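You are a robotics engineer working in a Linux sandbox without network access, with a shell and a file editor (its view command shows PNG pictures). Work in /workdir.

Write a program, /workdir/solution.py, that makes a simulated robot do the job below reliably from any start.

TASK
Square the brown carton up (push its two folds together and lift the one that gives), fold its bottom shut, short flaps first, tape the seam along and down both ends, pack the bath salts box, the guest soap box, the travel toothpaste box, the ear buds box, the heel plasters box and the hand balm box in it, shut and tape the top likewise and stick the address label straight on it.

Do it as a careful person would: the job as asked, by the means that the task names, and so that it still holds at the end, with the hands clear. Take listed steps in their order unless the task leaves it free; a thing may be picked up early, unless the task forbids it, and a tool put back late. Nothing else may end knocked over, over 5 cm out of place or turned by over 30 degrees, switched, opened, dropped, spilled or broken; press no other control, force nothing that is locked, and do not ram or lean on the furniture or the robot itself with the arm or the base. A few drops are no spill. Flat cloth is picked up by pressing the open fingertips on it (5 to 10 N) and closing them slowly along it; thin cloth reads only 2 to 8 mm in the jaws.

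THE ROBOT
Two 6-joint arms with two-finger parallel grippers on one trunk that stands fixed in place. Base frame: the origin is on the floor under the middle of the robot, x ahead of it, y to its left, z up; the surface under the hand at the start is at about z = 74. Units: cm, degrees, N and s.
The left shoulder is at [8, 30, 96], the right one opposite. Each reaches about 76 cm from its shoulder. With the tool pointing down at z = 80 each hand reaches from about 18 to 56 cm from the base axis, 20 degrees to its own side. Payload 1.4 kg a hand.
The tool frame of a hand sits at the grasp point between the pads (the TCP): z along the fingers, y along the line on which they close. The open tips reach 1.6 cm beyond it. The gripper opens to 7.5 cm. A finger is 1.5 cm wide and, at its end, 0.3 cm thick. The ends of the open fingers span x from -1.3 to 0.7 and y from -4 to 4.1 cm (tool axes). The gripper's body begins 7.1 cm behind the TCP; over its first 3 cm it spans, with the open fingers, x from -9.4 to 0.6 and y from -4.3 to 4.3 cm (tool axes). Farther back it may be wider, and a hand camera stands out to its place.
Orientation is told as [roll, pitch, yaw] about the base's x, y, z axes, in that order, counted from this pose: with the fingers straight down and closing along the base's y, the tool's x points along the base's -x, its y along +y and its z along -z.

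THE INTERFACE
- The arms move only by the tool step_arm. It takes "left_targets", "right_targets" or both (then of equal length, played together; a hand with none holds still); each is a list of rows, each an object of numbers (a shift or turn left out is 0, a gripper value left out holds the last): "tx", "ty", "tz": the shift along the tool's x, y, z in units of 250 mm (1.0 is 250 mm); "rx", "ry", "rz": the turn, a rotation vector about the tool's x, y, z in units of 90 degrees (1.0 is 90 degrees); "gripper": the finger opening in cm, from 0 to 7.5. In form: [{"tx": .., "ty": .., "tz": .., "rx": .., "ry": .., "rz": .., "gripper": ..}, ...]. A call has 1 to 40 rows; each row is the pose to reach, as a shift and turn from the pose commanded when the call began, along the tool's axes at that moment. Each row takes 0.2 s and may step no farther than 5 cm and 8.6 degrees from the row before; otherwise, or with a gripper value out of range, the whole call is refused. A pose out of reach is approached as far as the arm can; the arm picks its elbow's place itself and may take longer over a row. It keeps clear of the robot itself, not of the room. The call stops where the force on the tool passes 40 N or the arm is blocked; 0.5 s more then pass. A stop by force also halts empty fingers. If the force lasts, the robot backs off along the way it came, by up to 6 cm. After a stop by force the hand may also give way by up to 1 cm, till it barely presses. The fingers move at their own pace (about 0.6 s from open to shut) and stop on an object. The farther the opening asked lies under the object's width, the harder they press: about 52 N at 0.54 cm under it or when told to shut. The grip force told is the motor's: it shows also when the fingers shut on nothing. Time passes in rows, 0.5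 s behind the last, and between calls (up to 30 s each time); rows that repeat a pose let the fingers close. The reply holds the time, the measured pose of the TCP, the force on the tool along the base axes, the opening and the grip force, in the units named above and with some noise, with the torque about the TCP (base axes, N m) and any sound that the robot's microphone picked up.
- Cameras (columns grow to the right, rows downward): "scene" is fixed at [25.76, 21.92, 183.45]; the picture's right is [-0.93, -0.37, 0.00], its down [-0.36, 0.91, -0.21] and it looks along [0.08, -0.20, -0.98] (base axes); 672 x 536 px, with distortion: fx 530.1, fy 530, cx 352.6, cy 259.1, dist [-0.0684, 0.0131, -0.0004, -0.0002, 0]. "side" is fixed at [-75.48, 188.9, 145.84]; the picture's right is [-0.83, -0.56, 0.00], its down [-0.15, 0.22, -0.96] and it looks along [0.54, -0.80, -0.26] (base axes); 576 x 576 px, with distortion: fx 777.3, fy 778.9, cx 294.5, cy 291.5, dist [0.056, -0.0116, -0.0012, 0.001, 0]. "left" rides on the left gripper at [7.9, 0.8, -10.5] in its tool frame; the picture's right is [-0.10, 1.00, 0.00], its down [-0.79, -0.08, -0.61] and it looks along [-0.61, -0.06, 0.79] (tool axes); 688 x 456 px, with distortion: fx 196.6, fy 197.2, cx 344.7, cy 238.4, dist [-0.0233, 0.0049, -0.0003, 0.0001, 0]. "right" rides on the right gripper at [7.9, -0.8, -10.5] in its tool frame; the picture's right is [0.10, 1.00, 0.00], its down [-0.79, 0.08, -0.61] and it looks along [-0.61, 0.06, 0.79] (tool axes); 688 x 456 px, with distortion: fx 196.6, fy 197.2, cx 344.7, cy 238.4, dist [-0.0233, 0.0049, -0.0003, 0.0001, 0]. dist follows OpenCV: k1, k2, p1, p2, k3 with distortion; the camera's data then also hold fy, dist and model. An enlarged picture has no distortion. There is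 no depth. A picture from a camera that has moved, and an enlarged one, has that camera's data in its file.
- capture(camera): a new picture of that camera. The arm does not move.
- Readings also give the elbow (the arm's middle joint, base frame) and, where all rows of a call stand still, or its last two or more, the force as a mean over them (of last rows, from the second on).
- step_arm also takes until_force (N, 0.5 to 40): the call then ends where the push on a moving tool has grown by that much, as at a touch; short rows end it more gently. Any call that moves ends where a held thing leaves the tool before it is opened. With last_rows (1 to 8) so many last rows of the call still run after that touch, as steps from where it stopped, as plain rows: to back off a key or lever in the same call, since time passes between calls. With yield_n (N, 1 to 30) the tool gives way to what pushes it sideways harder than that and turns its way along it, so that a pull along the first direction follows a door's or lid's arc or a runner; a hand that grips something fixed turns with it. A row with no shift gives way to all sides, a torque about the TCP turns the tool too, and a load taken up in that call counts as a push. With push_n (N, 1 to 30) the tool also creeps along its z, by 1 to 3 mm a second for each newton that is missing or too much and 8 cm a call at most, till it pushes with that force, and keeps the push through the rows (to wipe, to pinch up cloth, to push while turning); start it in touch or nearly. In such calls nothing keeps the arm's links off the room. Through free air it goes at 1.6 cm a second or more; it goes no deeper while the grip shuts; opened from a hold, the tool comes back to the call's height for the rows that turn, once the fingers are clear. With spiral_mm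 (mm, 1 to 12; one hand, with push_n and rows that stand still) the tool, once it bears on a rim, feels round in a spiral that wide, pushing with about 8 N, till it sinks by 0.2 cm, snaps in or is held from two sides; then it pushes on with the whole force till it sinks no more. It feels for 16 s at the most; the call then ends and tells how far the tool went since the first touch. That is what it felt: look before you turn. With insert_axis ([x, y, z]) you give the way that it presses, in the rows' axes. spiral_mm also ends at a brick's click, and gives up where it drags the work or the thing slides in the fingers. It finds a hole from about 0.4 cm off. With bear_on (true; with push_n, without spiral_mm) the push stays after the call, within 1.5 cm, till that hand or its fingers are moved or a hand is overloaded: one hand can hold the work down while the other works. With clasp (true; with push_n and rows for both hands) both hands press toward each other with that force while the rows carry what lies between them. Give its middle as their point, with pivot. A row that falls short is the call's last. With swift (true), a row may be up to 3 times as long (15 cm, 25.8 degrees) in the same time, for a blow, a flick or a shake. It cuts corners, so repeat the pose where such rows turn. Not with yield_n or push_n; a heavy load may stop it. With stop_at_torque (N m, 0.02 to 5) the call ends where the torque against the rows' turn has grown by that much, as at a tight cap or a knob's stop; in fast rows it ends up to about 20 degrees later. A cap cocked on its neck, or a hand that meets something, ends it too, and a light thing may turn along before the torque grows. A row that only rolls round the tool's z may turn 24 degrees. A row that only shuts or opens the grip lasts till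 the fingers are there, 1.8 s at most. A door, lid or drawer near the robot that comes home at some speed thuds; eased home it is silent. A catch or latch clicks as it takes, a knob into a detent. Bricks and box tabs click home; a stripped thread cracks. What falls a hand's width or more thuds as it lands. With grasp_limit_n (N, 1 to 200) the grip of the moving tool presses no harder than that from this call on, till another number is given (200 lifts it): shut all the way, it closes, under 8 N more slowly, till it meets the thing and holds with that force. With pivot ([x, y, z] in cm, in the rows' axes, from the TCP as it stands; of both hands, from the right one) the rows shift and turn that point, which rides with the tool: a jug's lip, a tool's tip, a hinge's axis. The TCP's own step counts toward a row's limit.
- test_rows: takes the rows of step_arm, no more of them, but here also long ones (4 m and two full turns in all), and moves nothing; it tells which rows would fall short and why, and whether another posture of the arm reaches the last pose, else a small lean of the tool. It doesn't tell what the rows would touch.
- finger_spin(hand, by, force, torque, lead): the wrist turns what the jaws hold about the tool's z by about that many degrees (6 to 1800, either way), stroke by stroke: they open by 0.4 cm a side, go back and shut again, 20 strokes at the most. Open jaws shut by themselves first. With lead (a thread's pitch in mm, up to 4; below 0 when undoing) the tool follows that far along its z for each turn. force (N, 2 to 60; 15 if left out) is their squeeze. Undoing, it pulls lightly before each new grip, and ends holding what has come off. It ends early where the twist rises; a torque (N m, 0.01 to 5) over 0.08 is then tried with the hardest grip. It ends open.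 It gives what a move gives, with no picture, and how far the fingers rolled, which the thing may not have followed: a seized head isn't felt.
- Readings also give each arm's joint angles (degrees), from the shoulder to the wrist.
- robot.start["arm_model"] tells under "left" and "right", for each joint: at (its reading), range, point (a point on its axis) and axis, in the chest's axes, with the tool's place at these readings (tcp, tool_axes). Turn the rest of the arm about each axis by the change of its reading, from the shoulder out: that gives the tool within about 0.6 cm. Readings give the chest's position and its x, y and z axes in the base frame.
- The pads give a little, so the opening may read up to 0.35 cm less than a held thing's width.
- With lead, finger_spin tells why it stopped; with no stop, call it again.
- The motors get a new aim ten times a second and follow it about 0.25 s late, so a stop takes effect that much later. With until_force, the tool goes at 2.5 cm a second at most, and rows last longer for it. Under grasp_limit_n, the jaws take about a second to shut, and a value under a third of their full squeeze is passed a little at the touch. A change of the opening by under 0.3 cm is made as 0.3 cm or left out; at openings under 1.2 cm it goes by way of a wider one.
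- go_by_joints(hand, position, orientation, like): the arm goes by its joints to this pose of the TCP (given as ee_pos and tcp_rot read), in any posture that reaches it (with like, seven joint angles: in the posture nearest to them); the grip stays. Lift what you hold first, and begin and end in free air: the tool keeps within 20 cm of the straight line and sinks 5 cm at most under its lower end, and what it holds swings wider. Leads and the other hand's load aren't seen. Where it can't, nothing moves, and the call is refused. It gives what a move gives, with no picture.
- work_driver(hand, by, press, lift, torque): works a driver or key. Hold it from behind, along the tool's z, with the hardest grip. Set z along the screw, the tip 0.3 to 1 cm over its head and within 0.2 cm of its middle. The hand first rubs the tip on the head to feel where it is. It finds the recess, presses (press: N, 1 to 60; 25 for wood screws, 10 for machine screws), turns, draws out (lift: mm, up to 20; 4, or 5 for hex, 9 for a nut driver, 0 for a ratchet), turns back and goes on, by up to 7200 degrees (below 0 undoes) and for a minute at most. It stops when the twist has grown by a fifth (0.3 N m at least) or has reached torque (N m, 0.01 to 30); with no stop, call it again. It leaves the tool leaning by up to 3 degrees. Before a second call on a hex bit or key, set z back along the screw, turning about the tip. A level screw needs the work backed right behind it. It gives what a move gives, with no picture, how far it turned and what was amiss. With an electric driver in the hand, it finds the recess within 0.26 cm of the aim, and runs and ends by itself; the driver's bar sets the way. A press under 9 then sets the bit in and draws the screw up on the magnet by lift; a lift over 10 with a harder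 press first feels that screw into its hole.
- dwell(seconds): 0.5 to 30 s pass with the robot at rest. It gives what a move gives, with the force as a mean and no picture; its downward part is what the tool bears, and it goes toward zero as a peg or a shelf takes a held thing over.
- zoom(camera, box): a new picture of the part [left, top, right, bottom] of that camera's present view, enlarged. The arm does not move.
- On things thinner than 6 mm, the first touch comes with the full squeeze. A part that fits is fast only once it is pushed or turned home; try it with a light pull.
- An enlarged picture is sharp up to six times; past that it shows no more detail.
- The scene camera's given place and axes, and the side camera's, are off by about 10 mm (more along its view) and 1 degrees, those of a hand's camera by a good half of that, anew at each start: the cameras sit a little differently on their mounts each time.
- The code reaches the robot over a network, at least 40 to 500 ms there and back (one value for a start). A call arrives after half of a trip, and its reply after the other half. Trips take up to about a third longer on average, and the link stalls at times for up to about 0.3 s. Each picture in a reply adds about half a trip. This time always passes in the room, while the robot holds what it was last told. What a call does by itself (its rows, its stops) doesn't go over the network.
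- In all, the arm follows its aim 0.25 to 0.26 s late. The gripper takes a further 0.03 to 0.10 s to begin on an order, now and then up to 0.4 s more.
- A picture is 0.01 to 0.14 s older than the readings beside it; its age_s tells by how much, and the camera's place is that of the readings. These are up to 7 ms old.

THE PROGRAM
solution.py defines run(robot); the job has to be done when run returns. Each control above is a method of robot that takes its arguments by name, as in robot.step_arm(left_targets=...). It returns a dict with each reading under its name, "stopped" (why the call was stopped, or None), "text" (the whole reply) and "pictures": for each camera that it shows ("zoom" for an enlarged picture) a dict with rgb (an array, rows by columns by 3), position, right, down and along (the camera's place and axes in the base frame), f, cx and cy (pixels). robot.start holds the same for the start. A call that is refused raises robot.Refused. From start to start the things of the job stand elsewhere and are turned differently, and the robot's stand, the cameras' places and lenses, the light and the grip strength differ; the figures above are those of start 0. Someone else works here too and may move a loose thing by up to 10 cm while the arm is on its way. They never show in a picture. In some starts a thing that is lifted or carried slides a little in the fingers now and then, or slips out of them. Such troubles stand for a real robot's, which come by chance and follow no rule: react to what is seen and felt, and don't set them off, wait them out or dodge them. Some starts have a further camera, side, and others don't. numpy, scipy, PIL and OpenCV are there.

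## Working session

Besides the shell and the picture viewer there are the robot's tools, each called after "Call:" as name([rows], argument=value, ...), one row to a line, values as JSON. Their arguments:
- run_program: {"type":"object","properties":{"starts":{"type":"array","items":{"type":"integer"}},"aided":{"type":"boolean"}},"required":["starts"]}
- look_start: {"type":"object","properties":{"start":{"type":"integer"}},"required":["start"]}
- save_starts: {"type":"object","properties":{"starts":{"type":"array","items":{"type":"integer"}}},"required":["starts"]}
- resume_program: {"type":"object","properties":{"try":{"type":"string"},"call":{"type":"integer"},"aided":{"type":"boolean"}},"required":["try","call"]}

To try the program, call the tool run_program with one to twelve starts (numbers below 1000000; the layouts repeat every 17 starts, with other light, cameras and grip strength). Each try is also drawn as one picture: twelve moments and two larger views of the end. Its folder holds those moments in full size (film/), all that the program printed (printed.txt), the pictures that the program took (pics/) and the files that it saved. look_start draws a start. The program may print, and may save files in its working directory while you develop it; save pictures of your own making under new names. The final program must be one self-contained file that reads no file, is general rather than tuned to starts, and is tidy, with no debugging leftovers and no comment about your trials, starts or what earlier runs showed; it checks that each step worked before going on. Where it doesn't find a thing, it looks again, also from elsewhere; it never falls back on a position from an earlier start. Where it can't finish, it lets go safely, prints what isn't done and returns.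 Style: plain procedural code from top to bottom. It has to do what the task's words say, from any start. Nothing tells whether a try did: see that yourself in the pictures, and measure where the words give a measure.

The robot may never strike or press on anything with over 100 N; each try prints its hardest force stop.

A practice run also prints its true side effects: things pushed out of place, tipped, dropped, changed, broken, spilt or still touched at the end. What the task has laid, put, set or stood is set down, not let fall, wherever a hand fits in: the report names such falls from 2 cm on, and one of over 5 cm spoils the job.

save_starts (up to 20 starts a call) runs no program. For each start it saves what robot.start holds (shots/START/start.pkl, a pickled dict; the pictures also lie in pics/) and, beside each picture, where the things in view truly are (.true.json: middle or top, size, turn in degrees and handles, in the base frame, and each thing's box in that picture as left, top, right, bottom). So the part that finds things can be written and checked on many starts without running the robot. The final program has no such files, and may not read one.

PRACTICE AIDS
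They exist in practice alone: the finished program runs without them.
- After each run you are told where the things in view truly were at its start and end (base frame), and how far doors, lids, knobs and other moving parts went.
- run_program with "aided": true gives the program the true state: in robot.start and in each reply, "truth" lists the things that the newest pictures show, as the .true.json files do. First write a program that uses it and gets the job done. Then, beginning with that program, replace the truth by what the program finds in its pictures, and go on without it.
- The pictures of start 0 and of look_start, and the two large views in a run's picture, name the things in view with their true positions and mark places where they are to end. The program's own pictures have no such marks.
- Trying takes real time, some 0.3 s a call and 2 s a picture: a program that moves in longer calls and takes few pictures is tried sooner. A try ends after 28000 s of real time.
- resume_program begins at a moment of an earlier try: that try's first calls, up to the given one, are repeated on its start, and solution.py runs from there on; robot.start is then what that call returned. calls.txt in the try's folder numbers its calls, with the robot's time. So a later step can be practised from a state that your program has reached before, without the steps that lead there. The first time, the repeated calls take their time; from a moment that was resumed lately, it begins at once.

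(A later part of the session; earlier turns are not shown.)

View /workdir/tmp/m0.png

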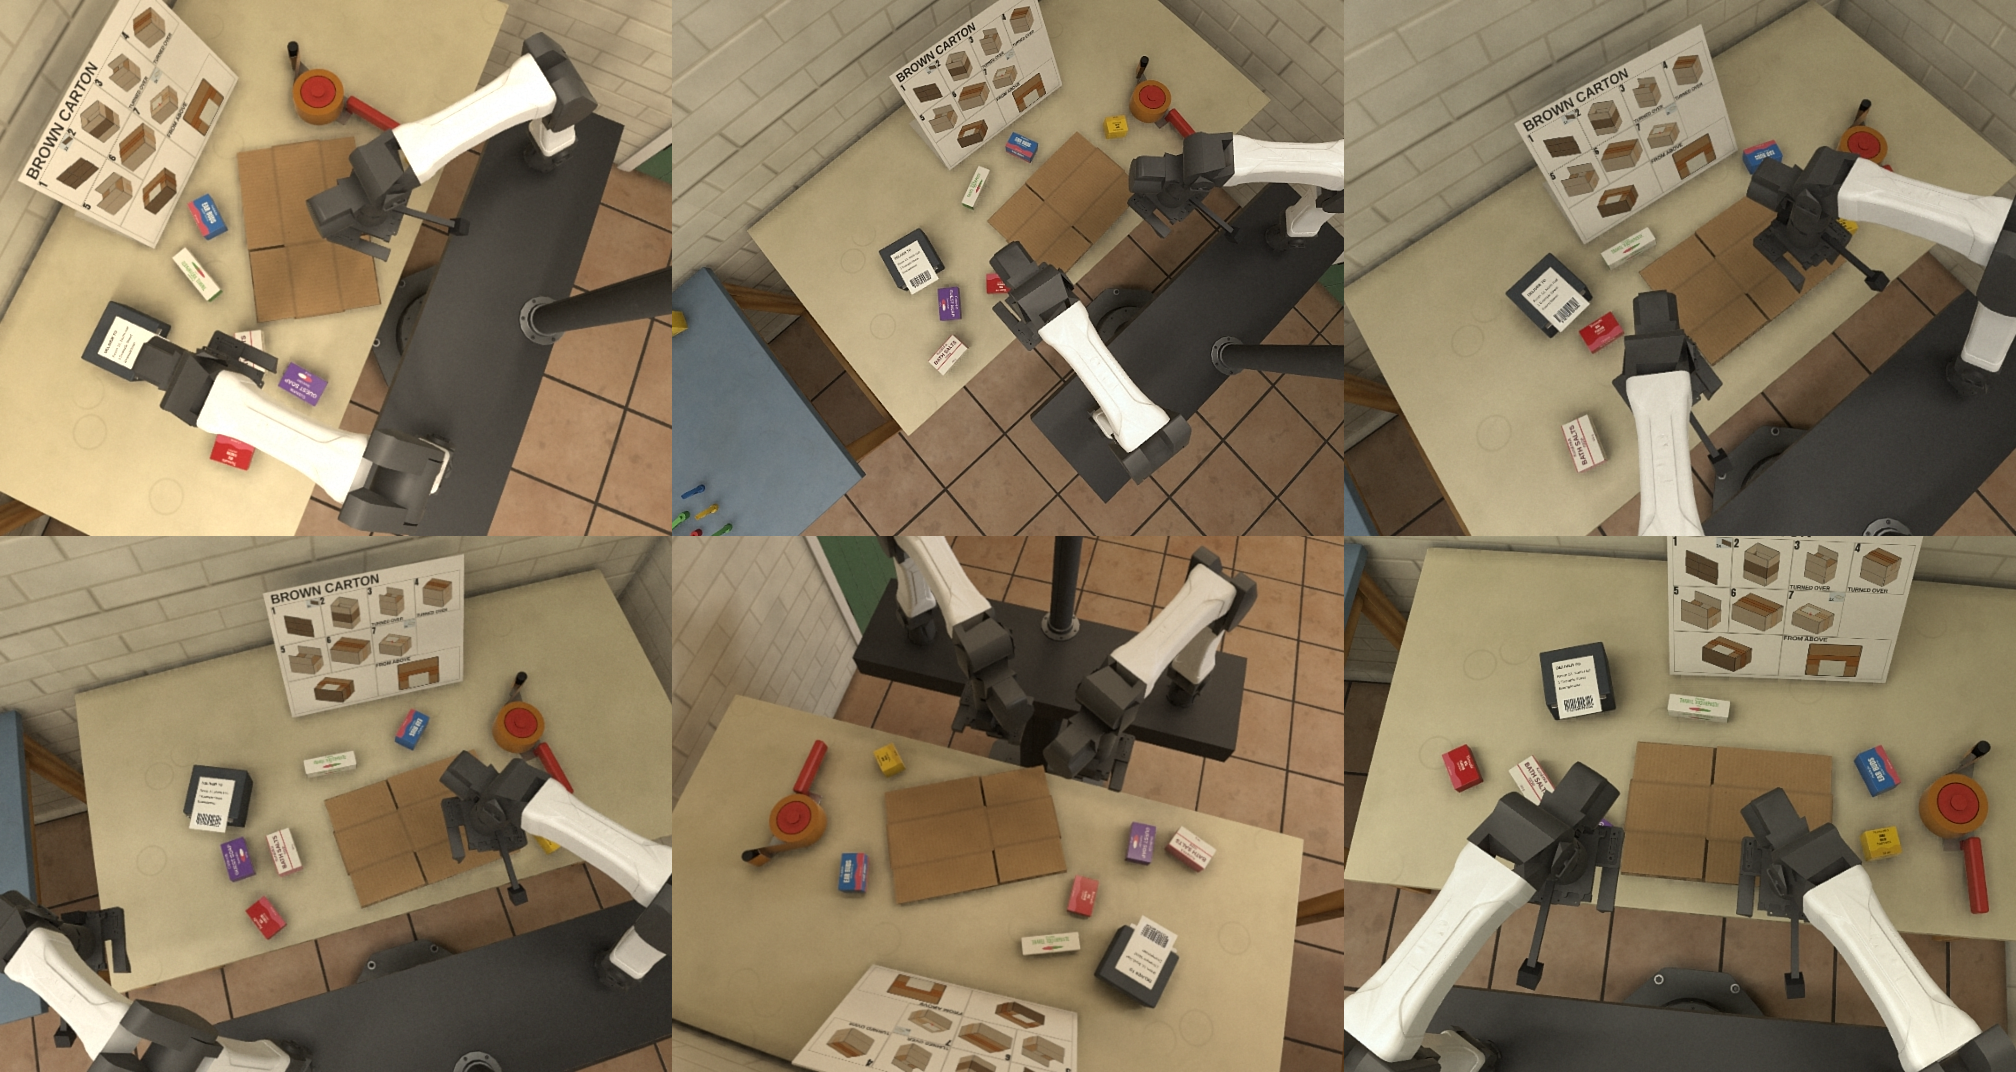

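View /workdir/tmp/m6.png

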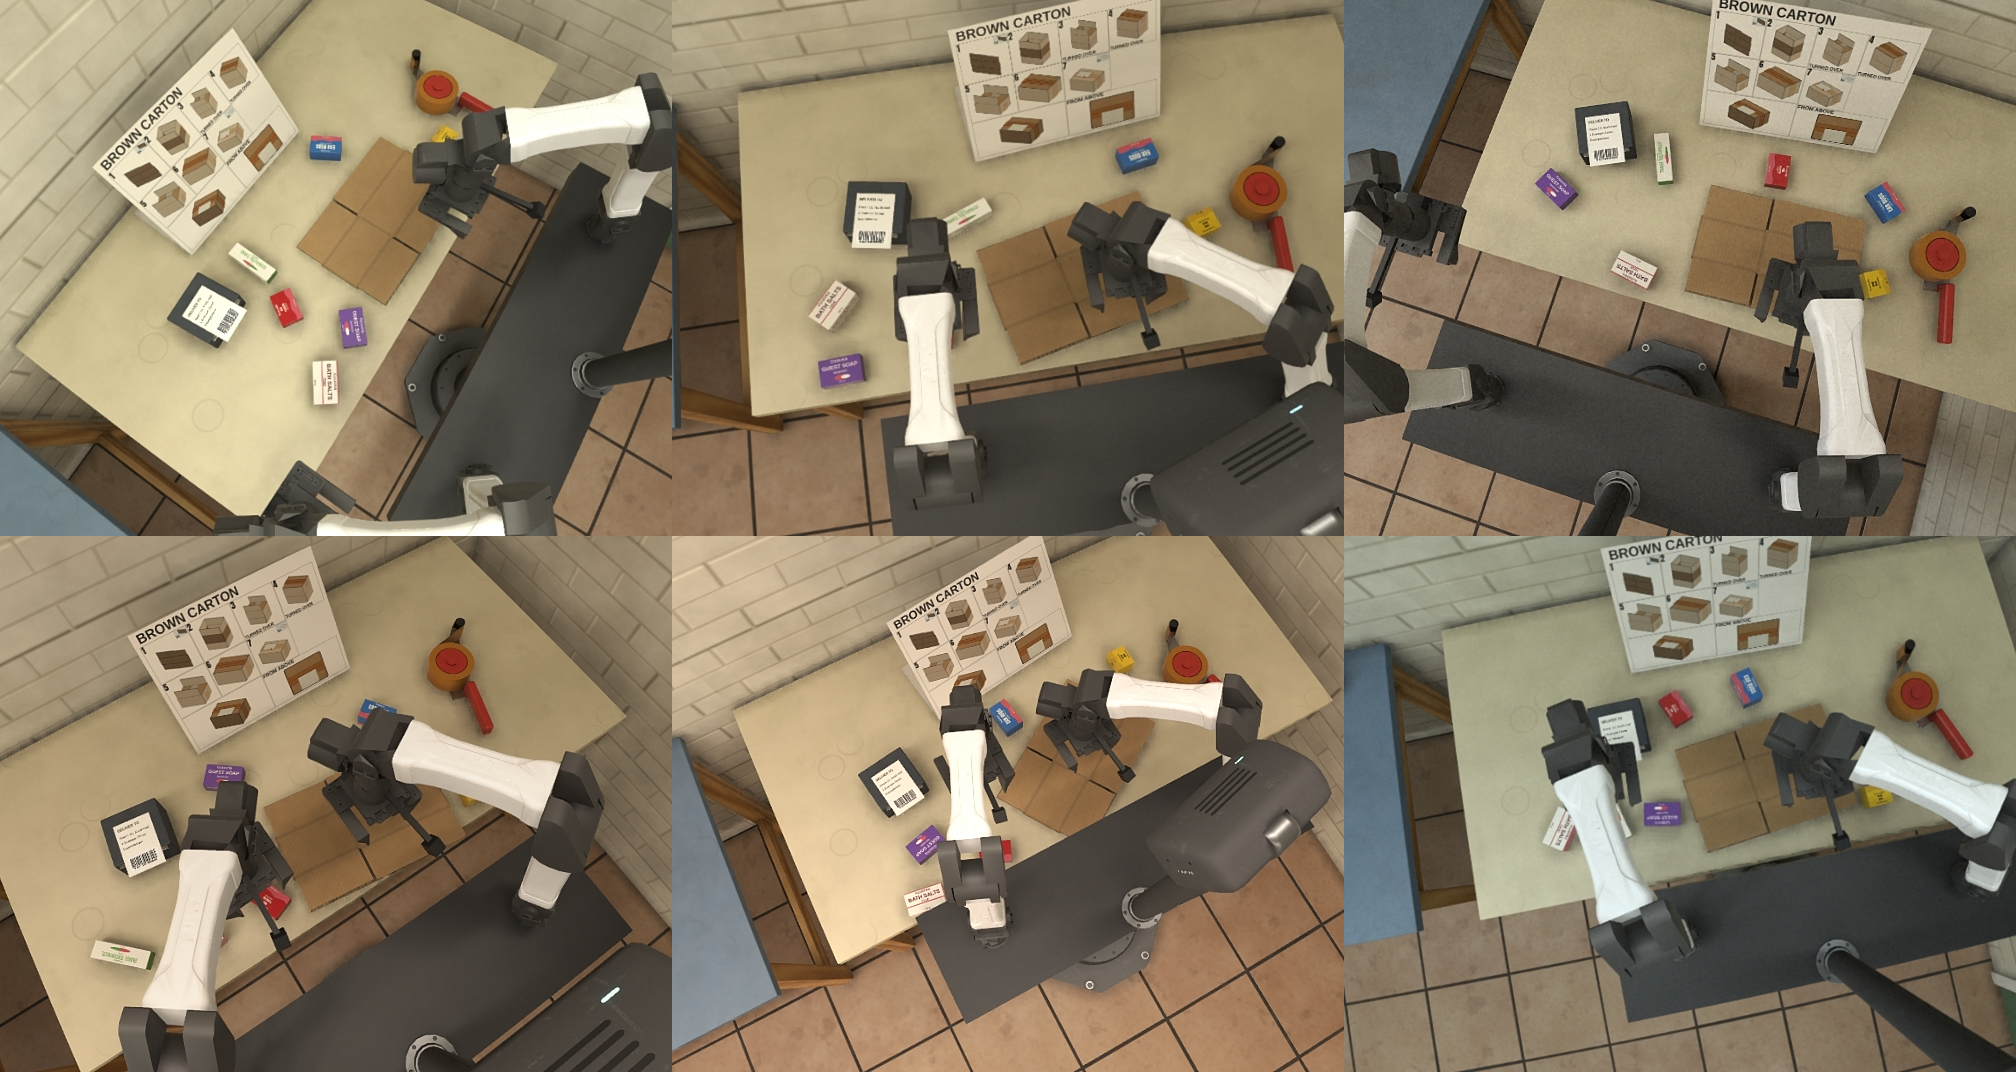

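View /workdir/tmp/m12.png

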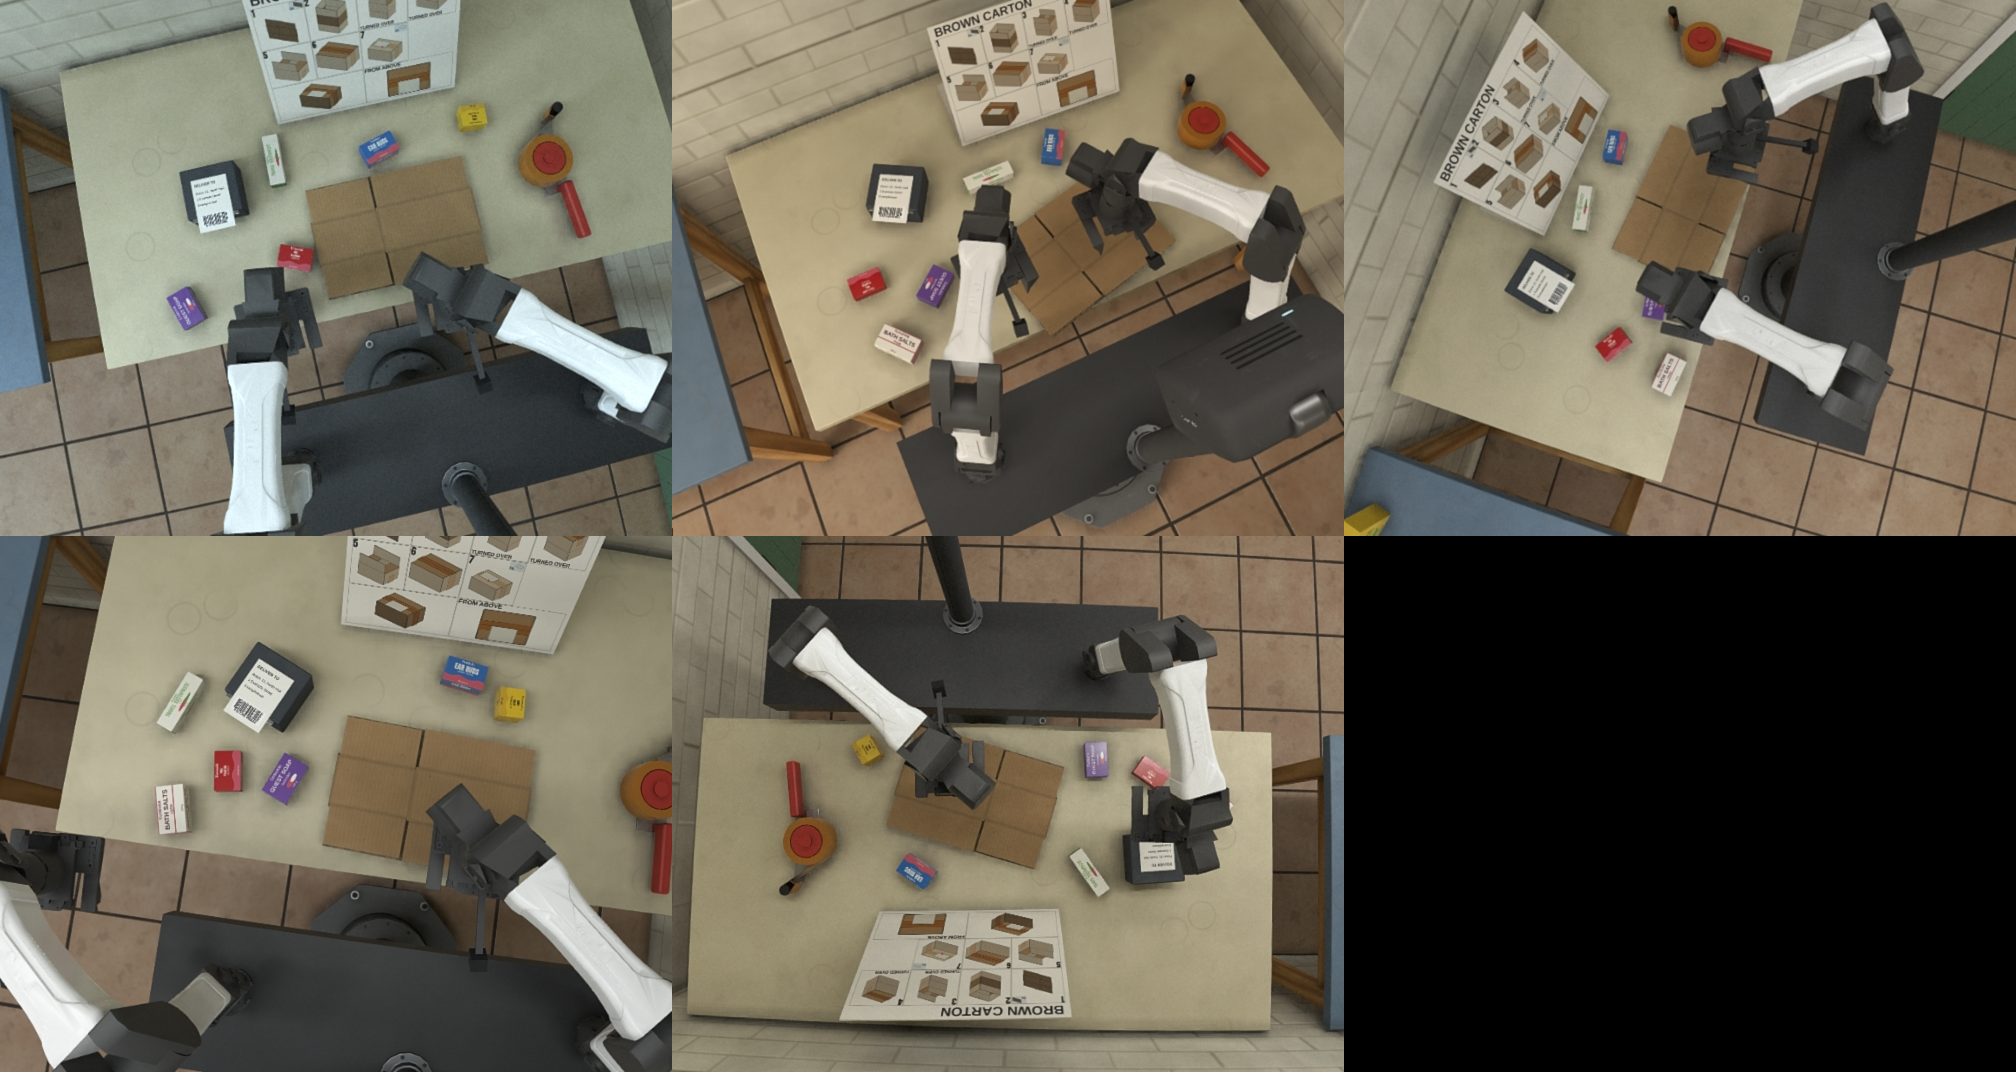

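```bash
cd /workdir; python3 -c "
import json,glob
names=set()
for s in range(17):
    T={}
    for f in glob.glob(f'shots/{s}/pics/*.true.json'):
        for t in json.load(open(f))['things']:
            T[t['name']]=t
    names|=set(T)
    print(s,' | '.join(f\"{n.split()[0][:5]}{n.split()[-1][:3]} {(t.get('centre') or t.get('top'))[:2]} {t.get('yaw')}\" for n,t in sorted(T.items()) if 'moves' not in t))
    if s in (0,3,9):
      for n,t in sorted(T.items()):
        if 'moves' not in t: print('    ',n,t.get('size'))
print(names)
"
```

```text
0 addrelab [63.1, 33.4] -91.0 | bathbox [43.3, 26.3] -60.0 | browncar [39.8, 4.5] -59.0 | brownins [36.0, 2.2] -59.0 | earbox [63.2, 4.4] 141.0 | guestbox [31.6, 27.5] -6.0 | handbox [27.3, -25.2] 65.0 | heelbox [38.9, 44.4] 6.0 | travebox [60.0, 16.1] -26.0
     address label [7.6, 11.4, 0.0]
     bath salts box [8.8, 5.2, 4.0]
     brown carton [22.0, 10.1, 0.4]
     brown carton inside [20.8, 13.8]
     ear buds box [7.8, 4.8, 3.8]
     guest soap box [8.2, 5.2, 3.0]
     hand balm box [5.6, 4.8, 4.0]
     heel plasters box [7.5, 5.0, 2.4]
     travel toothpaste box [11.5, 3.4, 2.8]
1 addrelab [61.7, 40.8] -101.0 | bathbox [40.3, 48.9] -84.0 | browncar [48.7, 7.1] -86.0 | brownins [44.2, 6.7] -86.0 | earbox [69.6, -2.4] -159.0 | guestbox [49.9, 40.6] 144.0 | handbox [56.5, -26.3] 57.0 | heelbox [45.1, 27.2] 50.0 | travebox [69.3, 14.7] -65.0
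2 addrelab [64.7, 18.4] -80.0 | bathbox [39.9, 29.5] -13.0 | browncar [49.2, -9.2] -91.0 | brownins [44.8, -9.1] -91.0 | earbox [66.8, -37.4] 73.0 | guestbox [36.9, 13.5] 115.0 | handbox [42.9, -38.8] 71.0 | heelbox [55.6, 15.0] -94.0 | travebox [67.2, 0.0] -96.0
3 addrelab [58.7, 35.6] -112.0 | bathbox [46.0, 23.7] 5.0 | browncar [43.6, 1.1] -86.0 | brownins [39.2, 0.8] -86.0 | earbox [66.1, -11.2] 135.0 | guestbox [47.3, 33.7] 4.0 | handbox [33.7, -32.5] 17.0 | heelbox [33.7, 30.7] 24.0 | travebox [63.1, 9.1] -94.0
     address label [7.6, 11.4, 0.0]
     bath salts box [8.8, 5.2, 4.0]
     brown carton [22.0, 10.1, 0.4]
     brown carton inside [20.8, 13.8]
     ear buds box [7.8, 4.8, 3.8]
     guest soap box [8.2, 5.2, 3.0]
     hand balm box [5.6, 4.8, 4.0]
     heel plasters box [7.5, 5.0, 2.4]
     travel toothpaste box [11.5, 3.4, 2.8]
4 addrelab [60.7, 33.7] -106.0 | bathbox [36.9, 39.8] -112.0 | browncar [41.7, 0.3] -63.0 | brownins [37.7, -1.7] -63.0 | earbox [60.9, -27.8] -164.0 | guestbox [38.3, 29.3] 3.0 | handbox [34.5, -29.7] -136.0 | heelbox [52.5, 19.9] 0.0 | travebox [63.6, 15.8] 111.0
5 addrelab [69.8, 25.5] -74.0 | bathbox [52.3, 31.6] -140.0 | browncar [50.3, 3.5] -90.0 | brownins [45.8, 3.5] -90.0 | earbox [60.4, -30.4] 28.0 | guestbox [43.6, 20.6] 149.0 | handbox [46.7, -31.2] -75.0 | heelbox [54.5, 46.1] -149.0 | travebox [70.2, 3.2] -93.0
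6 addrelab [67.0, 29.2] -86.0 | bathbox [39.8, 28.4] 125.0 | browncar [50.0, -4.4] -92.0 | brownins [45.6, -4.2] -92.0 | earbox [71.3, -19.7] 28.0 | guestbox [41.3, 15.3] 130.0 | handbox [47.2, -37.6] 87.0 | heelbox [56.3, 19.3] -32.0 | travebox [68.9, 14.8] 177.0
7 addrelab [55.3, 41.4] -101.0 | bathbox [40.6, 51.7] -42.0 | browncar [38.1, 9.2] -78.0 | brownins [33.7, 8.3] -78.0 | earbox [63.3, -14.5] 100.0 | guestbox [27.6, 51.5] -87.0 | handbox [45.9, -24.6] 106.0 | heelbox [32.1, 32.9] 76.0 | travebox [55.1, 23.8] -69.0
8 addrelab [62.8, 25.8] -65.0 | bathbox [37.7, 11.4] 80.0 | browncar [49.9, -10.3] -87.0 | brownins [45.4, -10.5] -87.0 | earbox [68.9, -38.0] 48.0 | guestbox [50.4, 34.3] -117.0 | handbox [50.2, -40.0] 30.0 | heelbox [69.1, -12.6] -173.0 | travebox [64.3, 13.2] 22.0
9 addrelab [58.5, 24.9] -98.0 | bathbox [35.6, 24.6] 100.0 | browncar [40.7, -9.2] -97.0 | brownins [36.3, -8.6] -97.0 | earbox [59.1, -33.4] -145.0 | guestbox [64.8, 3.6] -128.0 | handbox [32.0, -40.3] -104.0 | heelbox [36.3, 8.7] 22.0 | travebox [42.5, 38.5] 46.0
     address label [7.6, 11.4, 0.0]
     bath salts box [8.8, 5.2, 4.0]
     brown carton [22.0, 10.1, 0.4]
     brown carton inside [20.8, 13.8]
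     ear buds box [7.8, 4.8, 3.8]
     guest soap box [8.2, 5.2, 3.0]
     hand balm box [5.6, 4.8, 4.0]
     heel plasters box [7.5, 5.0, 2.4]
     travel toothpaste box [11.5, 3.4, 2.8]
10 addrelab [45.9, 34.7] -82.0 | bathbox [20.2, 40.5] -99.0 | browncar [30.2, -1.0] -58.0 | brownins [26.4, -3.4] -58.0 | earbox [52.0, 3.3] 9.0 | guestbox [32.1, 34.9] 103.0 | handbox [52.2, -30.2] -179.0 | heelbox [22.9, 21.3] -113.0 | travebox [48.5, 16.3] -30.0
11 addrelab [50.1, 34.9] -89.0 | bathbox [33.5, 51.9] 146.0 | browncar [35.5, 11.6] -84.0 | brownins [31.0, 11.1] -84.0 | earbox [57.7, 4.2] -167.0 | guestbox [32.4, 29.2] 80.0 | handbox [26.8, -19.7] 92.0 | heelbox [56.2, 21.4] 22.0 | labelfee [52.7, 34.9] -89.0 | travebox [34.2, 39.9] 15.0
12 addrelab [61.5, 37.5] -90.0 | bathbox [36.9, 27.2] 73.0 | browncar [49.0, 7.5] -90.0 | brownins [44.5, 7.5] -90.0 | earbox [66.8, -0.1] -74.0 | guestbox [41.4, 49.0] 18.0 | handbox [69.6, -22.5] 86.0 | heelbox [47.0, 23.4] -113.0 | travebox [69.6, 23.5] -2.0
13 addrelab [66.6, 25.9] -119.0 | bathbox [36.5, 36.9] -139.0 | browncar [39.3, -1.3] -77.0 | brownins [34.9, -2.3] -77.0 | earbox [66.1, -13.7] -32.0 | guestbox [45.5, 24.9] 130.0 | handbox [47.6, -33.8] -98.0 | heelbox [52.5, 38.8] 90.0 | travebox [65.3, 3.5] -91.0
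14 addrelab [71.3, 28.5] -103.0 | bathbox [37.7, 39.7] -99.0 | browncar [47.3, 5.4] -97.0 | brownins [42.8, 5.9] -97.0 | earbox [68.3, -11.0] -83.0 | guestbox [46.0, 24.3] -84.0 | handbox [39.4, -26.5] -43.0 | heelbox [52.8, 37.1] -124.0 | travebox [71.0, 6.9] -80.0
15 addrelab [56.1, 34.1] -115.0 | bathbox [34.0, 47.4] 15.0 | browncar [43.4, 7.9] -93.0 | brownins [38.9, 8.2] -93.0 | earbox [67.0, -2.9] -99.0 | guestbox [42.6, 27.7] -23.0 | handbox [62.5, -12.2] -179.0 | heelbox [42.6, 38.6] 9.0 | travebox [54.3, 49.5] -22.0
16 addrelab [44.9, 44.3] -85.0 | bathbox [34.6, 58.5] 52.0 | browncar [36.6, 10.4] -105.0 | brownins [32.3, 11.6] -105.0 | earbox [52.4, -9.7] -122.0 | guestbox [25.4, 31.3] -176.0 | handbox [24.6, -22.5] 33.0 | heelbox [28.2, 44.5] -124.0 | labelfee [47.5, 44.5] -85.0 | travebox [51.7, 30.1] -143.0
{'brown carton left bottom flap', 'bath salts box', 'address label', 'brown carton inside', 'brown carton back wall', 'label feeder', 'brown carton', 'travel toothpaste box', 'brown carton front bottom flap', 'brown carton right wall', 'brown carton left top flap', 'brown carton back top flap', 'ear buds box', 'brown carton right bottom flap', 'brown carton front top flap', 'hand balm box', 'brown carton back bottom flap', 'guest soap box', 'brown carton left wall', 'heel plasters box'}
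```

```bash
cd /workdir; cat > solution.py <<'EOF'
import numpy as np, pickle
from PIL import Image
def run(robot):
    print([a for a in dir(robot) if not a.startswith('_')])
    print(robot.start.keys())
    r=robot.go_by_joints(hand='left',position=[20,60,100],orientation=[0,0,30])
    print(r['text']); print(r.keys())
    r=robot.go_by_joints(hand='right',position=[12,-60,100],orientation=[0,0,-30])
    print(r['text'])
    r=robot.capture(camera='scene'); print(r['text']); print(r.keys())
    for i,b in enumerate([[320,0,450,104],[420,0,550,104],[320,70,450,174],[410,70,540,174],[320,0,600,170],[560,190,672,280],[560,290,672,390],[560,190,672,390],[180,90,292,190],[270,190,500,360]]):
        r=robot.zoom(camera='scene',box=b)
        print({k:(v if k!='rgb' else v.shape) for k,v in r['pictures']['zoom'].items()})
    r=robot.step_arm(right_targets=[{'tz':-0.04}])
    print(r['text']); print(r.keys(), r['pictures'].keys()); print(r.get('truth'))
    r=robot.test_rows(right_targets=[{'tz':-0.04},{'tz':-2}])
    print(r)
EOF
```

```text
(no output)
```

Call:
run_program(starts=[5], aided=true)

```text
start 5: the program ran to its end; ended at 6 s after 15 calls; force stops 0; side effects: none; picture: runs/002_start5/film.png
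truly, at the start (base frame, cm): brown carton middle [50.3, 3.5, 74.2], turned -90.0 degrees; bath salts box middle [52.3, 31.6, 76.0], turned -140.0 degrees; brown carton inside top [45.8, 3.5, 81.8], turned -90.0 degrees; guest soap box middle [43.6, 20.6, 75.5], turned 149.0 degrees; travel toothpaste box middle [70.2, 3.2, 75.4], turned -93.0 degrees; ear buds box middle [60.4, -30.4, 75.9], turned 28.0 degrees; heel plasters box middle [54.5, 46.1, 75.2], turned -149.0 degrees; hand balm box middle [46.7, -31.2, 76.0], turned -75.0 degrees; address label middle [69.8, 25.5, 81.5], turned -74.0 degrees; brown carton back bottom flap middle [41.3, -11.5, 75.1], turned to 0.0 degrees (shut 90.0, open 0.0); brown carton right bottom flap middle [41.7, -15.0, 74.4], turned to -0.0 degrees (shut 90.0, open 0.0); brown carton back wall middle [50.2, -11.5, 75.1], turned to 178.0 degrees (shut 90.0, open 0.0); brown carton front bottom flap middle [41.4, 3.5, 74.2], turned to 0.0 degrees (shut 90.0, open 0.0); brown carton left bottom flap middle [41.8, 7.0, 74.8], turned to 0.0 degrees (shut 90.0, open 0.0); brown carton left wall middle [50.3, 7.0, 74.8], turned to 2.0 degrees (shut 90.0, open 0.0); brown carton back top flap middle [59.1, -11.5, 75.1], turned to 0.0 degrees (shut 90.0, open 0.0)
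truly, at the end (base frame, cm): brown carton middle [50.3, 3.5, 74.2], turned -90.0 degrees; bath salts box middle [52.3, 31.6, 76.0], turned -140.0 degrees; brown carton inside top [45.8, 3.5, 81.8], turned -90.0 degrees; guest soap box middle [43.6, 20.6, 75.5], turned 149.0 degrees; travel toothpaste box middle [70.2, 3.2, 75.4], turned -93.0 degrees; ear buds box middle [60.4, -30.4, 75.9], turned 28.0 degrees; heel plasters box middle [54.5, 46.1, 75.2], turned -149.0 degrees; hand balm box middle [46.7, -31.2, 76.0], turned -75.0 degrees; address label middle [69.8, 25.5, 81.5], turned -74.0 degrees
truly, parts that move: brown carton back bottom flap turns from 90 (shut) to 0 (open) degrees: 0 at the start, 0 to 0 on the way, 0 at the end; brown carton right bottom flap turns from 90 (shut) to 0 (open) degrees: -0 at the start, -0 to -0 on the way, -0 at the end; brown carton back wall turns from 90 (shut) to 0 (open) degrees: 178 at the start, 178 to 178 on the way, 178 at the end; brown carton front bottom flap turns from 90 (shut) to 0 (open) degrees: 0 at the start, 0 to 0 on the way, 0 at the end; brown carton left bottom flap turns from 90 (shut) to 0 (open) degrees: 0 at the start, 0 to 0 on the way, 0 at the end; brown carton left wall turns from 90 (shut) to 0 (open) degrees: 2 at the start, 2 to 2 on the way, 2 at the end; brown carton back top flap turns from 90 (shut) to 0 (open) degrees: 0 at the start, 0 to 0 on the way, 0 at the end
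wn carton inside', 'top': [45.8, 3.5, 81.8], 'size': [20.8, 13.8], 'yaw': -90.0}, {'name': 'guest soap box', 'centre': [43.6, 20.6, 75.5], 'size': [8.2, 5.2, 3.0], 'yaw': 149.0, 'tilt': 0, 'foot_top_z': [74.0, 77.0]}, {'name': 'travel toothpaste box', 'centre': [70.2, 3.2, 75.4], 'size': [11.5, 3.4, 2.8], 'yaw': -93.0, 'tilt': 0, 'foot_top_z': [74.0, 76.8]}, {'name': 'ear buds box', 'centre': [60.4, -30.4, 75.9], 'size': [7.8, 4.8, 3.8], 'yaw': 28.0, 'tilt': 0, 'foot_top_z': [74.0, 77.8]}, {'name': 'heel plasters box', 'centre': [54.5, 46.1, 75.2], 'size': [7.5, 5.0, 2.4], 'yaw': -149.0, 'tilt': 0, 'foot_top_z': [74.0, 76.4]}, {'name': 'hand balm box', 'centre': [46.7, -31.2, 76.0], 'size': [5.6, 4.8, 4.0], 'yaw': -75.0, 'tilt': 0, 'foot_top_z': [74.0, 78.0]}, {'name': 'address label', 'centre': [69.8, 25.5, 81.5], 'size': [7.6, 11.4, 0.0], 'yaw': -74.0, 'tilt': 0, 'foot_top_z': [81.4, 81.6]}]
{'stopped': None, 'text': 'right hand would fall short: row 2 (row 2: joint 4 at its end (1 is at the shoulder); short by 48.5 cm and 0.0 degrees; no clear posture reaches the last pose from here)', 'right hand would fall short': 'row 2 (row 2: joint 4 at its end (1 is at the shoulder); short by 48.5 cm and 0.0 degrees; no clear posture reaches the last pose from here)', 'truth': [{'name': 'brown carton', 'centre': [50.3, 3.5, 74.2], 'size': [22.0, 10.1, 0.4], 'yaw': -90.0, 'tilt': 0, 'foot_top_z': [74.0, 74.3]}, {'name': 'bath salts box', 'centre': [52.3, 31.6, 76.0], 'size': [8.8, 5.2, 4.0], 'yaw': -140.0, 'tilt': 0, 'foot_top_z': [74.0, 78.0]}, {'name': 'brown carton inside', 'top': [45.8, 3.5, 81.8], 'size': [20.8, 13.8], 'yaw': -90.0}, {'name': 'guest soap box', 'centre': [43.6, 20.6, 75.5], 'size': [8.2, 5.2, 3.0], 'yaw': 149.0, 'tilt': 0, 'foot_top_z': [74.0, 77.0]}, {'name':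 'travel toothpaste box', 'centre': [70.2, 3.2, 75.4], 'size': [11.5, 3.4, 2.8], 'yaw': -93.0, 'tilt': 0, 'foot_top_z': [74.0, 76.8]}, {'name': 'ear buds box', 'centre': [60.4, -30.4, 75.9], 'size': [7.8, 4.8, 3.8], 'yaw': 28.0, 'tilt': 0, 'foot_top_z': [74.0, 77.8]}, {'name': 'heel plasters box', 'centre': [54.5, 46.1, 75.2], 'size': [7.5, 5.0, 2.4], 'yaw': -149.0, 'tilt': 0, 'foot_top_z': [74.0, 76.4]}, {'name': 'hand balm box', 'centre': [46.7, -31.2, 76.0], 'size': [5.6, 4.8, 4.0], 'yaw': -75.0, 'tilt': 0, 'foot_top_z': [74.0, 78.0]}, {'name': 'address label', 'centre': [69.8, 25.5, 81.5], 'size': [7.6, 11.4, 0.0], 'yaw': -74.0, 'tilt': 0, 'foot_top_z': [81.4, 81.6]}], 'pictures': {}}
```

```bash
cd /workdir; ls -R runs/002_start5; cut -c1-900 runs/002_start5/printed.txt | head -90; cat runs/002_start5/calls.txt
```

```text
runs/002_start5:
calls.txt
film
film.png
pics
printed.txt
solution.py

runs/002_start5/film:
00_0s.png
01_0s.png
02_0s.png
03_4s.png
04_4s.png
05_4s.png
06_4s.png
07_4s.png
08_4s.png
09_6s.png
10_6s.png
11_6s.png

runs/002_start5/pics:
000_left.json
000_left.png
000_right.json
000_right.png
000_scene.json
000_scene.png
000_side.json
000_side.png
003_scene.json
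003_scene.png
004_zoom.json
004_zoom.png
005_zoom.json
005_zoom.png
006_zoom.json
006_zoom.png
007_zoom.json
007_zoom.png
008_zoom.json
008_zoom.png
009_zoom.json
009_zoom.png
010_zoom.json
010_zoom.png
011_zoom.json
011_zoom.png
012_zoom.json
012_zoom.png
013_zoom.json
013_zoom.png
['Refused', 'start']
dict_keys(['stopped', 'text', 'clock', 'left_ee_pos', 'left_tcp_rot', 'left_ft_force', 'left_ft_torque', 'left_finger_gap', 'left_grip_force', 'left_joint angles', 'left_elbow', 'right_ee_pos', 'right_tcp_rot', 'right_ft_force', 'right_ft_torque', 'right_finger_gap', 'right_grip_force', 'right_joint angles', 'right_elbow', 'chest position', 'chest axes', 'truth', 'pictures', 'arm_model'])
clock: 1.8
left_ee_pos: [19.97, 59.91, 100.15]
left_tcp_rot: [0.7, -0.2, 30.1]
left_ft_force: [-2.6, -6.2, -2.7]
left_ft_torque: [0.06, 0.02, 0.07]
left_finger_gap: 7.5
left_grip_force: 0.1
left_joint angles: [-60.8, 21.2, 0.0, 74.4, 83.9, 90.5, -30.7]
left_elbow: [11.6, 40.1, 120.6]
right_ee_pos: [31.02, -12.07, 95.51]
right_tcp_rot: [0.3, 0.2, 0.3]
right_ft_force: [0.0, -0.5, -0.4]
right_ft_torque: [0.01, -0.01, -0.01]
right_finger_gap: 7.5
right_grip_force: 0.1
right_joint angles: [31.2, 16.0, 0.0, 92.0, 72.0, 89.6, 30.9]
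right_elbow: [13.91, -25.21, 121.37]
chest position: [0.0, -0.0, 96.02]
chest axes: [[1.0, 0.0002, 0.0], [-0.0002, 1.0, 0.0], [0.0, 0.0, 1.0]]
dict_keys(['stopped', 'text', 'clock', 'left_ee_pos', 'left_tcp_rot', 'left_ft_force', 'left_ft_torque', 'left_finger_gap', 'left_grip_force', 'left_joint angles', 'left_elbow', 'right_ee_pos', 'right_tcp_rot', 'right_ft_force', 'right_ft_torque', 'right_finger_gap', 'right_grip_force', 'right_joint angles', 'right_elbow', 'chest position', 'chest axes', 'truth', 'pictures'])
clock: 3.7
left_ee_pos: [19.93, 59.95, 100.15]
left_tcp_rot: [0.7, -0.2, 30.2]
left_ft_force: [-2.0, -4.8, -2.3]
left_ft_torque: [0.08, 0.01, -0.01]
left_finger_gap: 7.5
left_grip_force: 0.0
left_joint angles: [-60.9, 21.2, 0.0, 74.4, 83.9, 90.5, -30.7]
left_elbow: [11.6, 40.1, 120.6]
right_ee_pos: [11.92, -59.96, 99.91]
right_tcp_rot: [-0.4, 0.0, -30.2]
right_ft_force: [0.1, 3.2, -2.6]
right_ft_torque: [-0.09, 0.04, -0.11]
right_finger_gap: 7.5
right_grip_force: 0.2
right_joint angles: [-73.0, 14.0, 0.0, 84.5, 81.2, 90.3, -42.8]
right_elbow: [8.38, -38.01, 121.61]
chest position: [0.01, -0.0, 96.02]
chest axes: [[1.0, -0.0002, 0.0], [0.0002, 1.0, 0.0], [0.0, 0.0, 1.0]]
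taken
dict_keys(['stopped', 'text', 'taken', 'truth', 'pictures'])
{'position': array([ 22.98,  -1.4 , 180.59]), 'right': array([ 0.1001, -0.995 ,  0.    ]), 'down': array([-0.957 , -0.0963, -0.2735]), 'along': array([ 0.2721,  0.0274, -0.9619]), 'f': 3042.6, 'cx': 170.5, 'cy': 1320.4, 'age_s': 0.131, 'rgb': (538, 672, 3)}
{'position': array([ 22.98,  -1.4 , 180.59]), 'right': array([ 0.1001, -0.995 ,  0.    ]), 'down': array([-0.957 , -0.0963, -0.2735]), 'along': array([ 0.2721,  0.0274, -0.9619]), 'f': 3008.2, 'cx': -332.3, 'cy': 1312.4, 'age_s': 0.109, 'rgb': (538, 672, 3)}
{'position': array([ 22.98,  -1.4 , 180.59]), 'right': array([ 0.1001, -0.995 ,  0.    ]), 'down': array([-0.957 , -0.0963, -0.2735]), 'along': array([ 0.2721,  0.0274, -0.9619]), 'f': 3088.2, 'cx': 169.0, 'cy': 972.3, 'age_s': 0.119, 'rgb': (538, 672, 3)}
{'position': array([ 22.98,  -1.4 , 180.59]), 'right': array([ 0.1001, -0.995 ,  0.    ]), 'down': array([-0.957 , -0.0963, -0.2735]), 'along': array([ 0.2721,  0.0274, -0.9619]), 'f': 3062.7, 'cx': -289.7, 'cy': 968.7, 'age_s': 0.14, 'rgb': (538, 672, 3)}
{'position': array([ 22.98,  -1.4 , 180.59]), 'right': array([ 0.1001, -0.995 ,  0.    ]), 'down': array([-0.957 , -0.0963, -0.2735]), 'along': array([ 0.2721,  0.0274, -0.9619]), 'f': 1421.4, 'cx': 77.3, 'cy': 684.8, 'age_s': 0.117, 'rgb': (538, 672, 3)}
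{'position': array([ 22.98,  -1.4 , 180.59]), 'right': array([ 0.1001, -0.995 ,  0.    ]), 'down': array([-0.957 , -0.0963, -0.2735]), 'along': array([ 0.2721,  0.0274, -0.9619]), 'f': 3486.3, 'cx': -1204.3, 'cy': 410.0, 'age_s': 0.127, 'rgb': (538, 672, 3)}
{'position': array([ 22.98,  -1.4 , 180.59]), 'right': array([ 0.1001, -0.995 ,  0.    ]), 'down': array([-0.957 , -0.0963, -0.2735]), 'along': array([ 0.2721,  0.0274, -0.9619]), 'f': 3167.1, 'cx': -1065.4, 'cy': -163.2, 'age_s': 0.138, 'rgb': (538, 672, 3)}
{'position': array([ 22.98,  -1.4 , 180.59]), 'right': array([ 0.1001, -0.995 ,  0.    ]), 'down': array([-0.957 , -0.0963, -0.2735]), 'along': array([ 0.2721,  0.0274, -0.9619]), 'f': 1592.4, 'cx': -295.9, 'cy': 185.2, 'age_s': 0.125, 'rgb': (538, 672, 3)}
{'position': array([ 22.98,  -1.4 , 180.59]), 'right': array([ 0.1001, -0.995 ,  0.    ]), 'down': array([-0.957 , -0.0963, -0.2735]), 'along': array([ 0.2721,  0.0274, -0.9619]), 'f': 3202.6, 'cx': 957.6, 'cy': 903.7, 'age_s': 0.136, 'rgb': (538, 672, 3)}
{'position': array([ 22.98,  -1.4 , 180.59]), 'right': array([ 0.1001, -0.995 ,  0.    ]), 'down': array([-0.957 , -0.0963, -0.2735]), 'along': array([ 0.2721,  0.0274, -0.9619]), 'f': 1759.7, 'cx': 240.8, 'cy': 222.1, 'age_s': 0.123, 'rgb': (538, 672, 3)}
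clock: 5.7
left_ee_pos: [19.92, 59.96, 100.16]
left_tcp_rot: [0.7, -0.2, 30.3]
left_ft_force: [-2.2, -4.0, -2.8]
left_ft_torque: [0.06, 0.01, 0.03]
left_finger_gap: 7.5
left_grip_force: 0.3
left_joint angles: [-61.0, 21.2, 0.0, 74.4, 83.9, 90.5, -30.7]
left_elbow: [11.6, 40.1, 120.6]
right_ee_pos: [11.92, -59.9, 101.02]
right_tcp_rot: [-0.3, 0.1, -30.1]
right_ft_force: [-2.9, 8.7, -6.0]
right_ft_torque: [-0.13, 0.04, -0.08]
right_finger_gap: 7.5
right_grip_force: 0.1
right_joint angles: [-73.0, 14.2, 0.0, 81.7, 83.9, 90.3, -42.8]
right_elbow: [8.49, -38.1, 121.61]
right joints allow a turn about the tool's z of: [170.0, -70.0]
chest position: [0.01, -0.0, 96.02]
chest axes: [[1.0, 0.0, 0.0], [0.0, 1.0, 0.0], [0.0, 0.0, 1.0]]
dict_keys(['stopped', 'text', 'clock', 'left_ee_pos', 'left_tcp_rot', 'left_ft_force', 'left_ft_torque', 'left_finger_gap', 'left_grip_force', 'left_joint angles', 'left_elbow', 'right_ee_pos', 'right_tcp_rot', 'right_ft_force', 'right_ft_torque', 'right_finger_gap', 'right_grip_force', 'right_joint angles', 'right_elbow', "right joints allow a turn about the tool's z of", 'chest position', 'chest axes', 'truth', 'pictures']) dict_keys([])
[{'name': 'brown carton', 'centre': [50.3, 3.5, 74.2], 'size': [22.0, 10.1, 0.4], 'yaw': -90.0, 'tilt': 0, 'foot_top_z': [74.0, 74.3]}, {'name': 'bath salts box', 'centre': [52.3, 31.6, 76.0], 'size': [8.8, 5.2, 4.0], 'yaw': -140.0, 'tilt': 0, 'foot_top_z': [74.0, 78.0]}, {'name': 'brown carton inside', 'top': [45.8, 3.5, 81.8], 'size': [20.8, 13.8], 'yaw': -90.0}, {'name': 'guest soap box', 'centre': [43.6, 20.6, 75.5], 'size': [8.2, 5.2, 3.0], 'yaw': 149.0, 'tilt': 0, 'foot_top_z': [74.0, 77.0]}, {'name': 'travel toothpaste box', 'centre': [70.2, 3.2, 75.4], 'size': [11.5, 3.4, 2.8], 'yaw': -93.0, 'tilt': 0, 'foot_top_z':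 [74.0, 76.8]}, {'name': 'ear buds box', 'centre': [60.4, -30.4, 75.9], 'size': [7.8, 4.8, 3.8], 'yaw': 28.0, 'tilt': 0, 'foot_top_z': [74.0, 77.8]}, {'name': 'heel plasters box', 'centre': [54.5, 46.1, 75.2], 'size': [7.5, 5.0, 2.4], 'yaw': -149.0, 'tilt': 0, 'foot_to
{'stopped': None, 'text': 'right hand would fall short: row 2 (row 2: joint 4 at its end (1 is at the shoulder); short by 48.5 cm and 0.0 degrees; no clear posture reaches the last pose from here)', 'right hand would fall short': 'row 2 (row 2: joint 4 at its end (1 is at the shoulder); short by 48.5 cm and 0.0 degrees; no clear posture reaches the last pose from here)', 'truth': [{'name': 'brown carton', 'centre': [50.3, 3.5, 74.2], 'size': [22.0, 10.1, 0.4], 'yaw': -90.0, 'tilt': 0, 'foot_top_z': [74.0, 74.3]}, {'name': 'bath salts box', 'centre': [52.3, 31.6, 76.0], 'size': [8.8, 5.2, 4.0], 'yaw': -140.0, 'tilt': 0, 'foot_top_z': [74.0, 78.0]}, {'name': 'brown carton inside', 'top': [45.8, 3.5, 81.8], 'size': [20.8, 13.8], 'yaw': -90.0}, {'name': 'guest soap box', 'centre': [43.6, 20.6, 75.5], 'size': [8.2, 5.2, 3.0], 'yaw': 149.0, 'tilt': 0, 'foot_top_z': [74.0, 77.0]}, {'name': 'tra
1 1.8 s go_by_joints
2 3.7 s go_by_joints
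3 3.8 s capture
4 3.9 s zoom
5 4.0 s zoom
6 4.1 s zoom
7 4.2 s zoom
8 4.3 s zoom
9 4.5 s zoom
10 4.6 s zoom
11 4.7 s zoom
12 4.8 s zoom
13 4.9 s zoom
14 5.7 s step_arm
15 5.8 s test_rows
```

```bash
cd /workdir; mkdir -p tools; cat > tools/mont.py <<'EOF'
import sys
from PIL import Image, ImageDraw
def mont(files,out,cols=2,w=None):
    ims=[Image.open(f).convert('RGB') for f in files]
    if w: ims=[i.resize((w,int(i.height*w/i.width)),Image.LANCZOS) for i in ims]
    W=max(i.width for i in ims);H=max(i.height for i in ims)
    rows=(len(ims)+cols-1)//cols
    M=Image.new('RGB',(W*cols,H*rows))
    for k,i in enumerate(ims):
        ImageDraw.Draw(i).text((3,3),files[k].split('/')[-1],fill=(0,255,255))
        M.paste(i,((k%cols)*W,(k//cols)*H))
    M.save(out)
if __name__=='__main__':
    mont(sys.argv[4:],sys.argv[1],int(sys.argv[2]),int(sys.argv[3]) or None)
EOF
P=runs/002_start5/pics; python3 tools/mont.py tmp/a.png 2 0 $P/004_zoom.png $P/005_zoom.png $P/006_zoom.png $P/007_zoom.png;  python3 tools/mont.py tmp/b.png 2 0 $P/009_zoom.png $P/012_zoom.png $P/010_zoom.png $P/013_zoom.png
```

```text
(no output)
```

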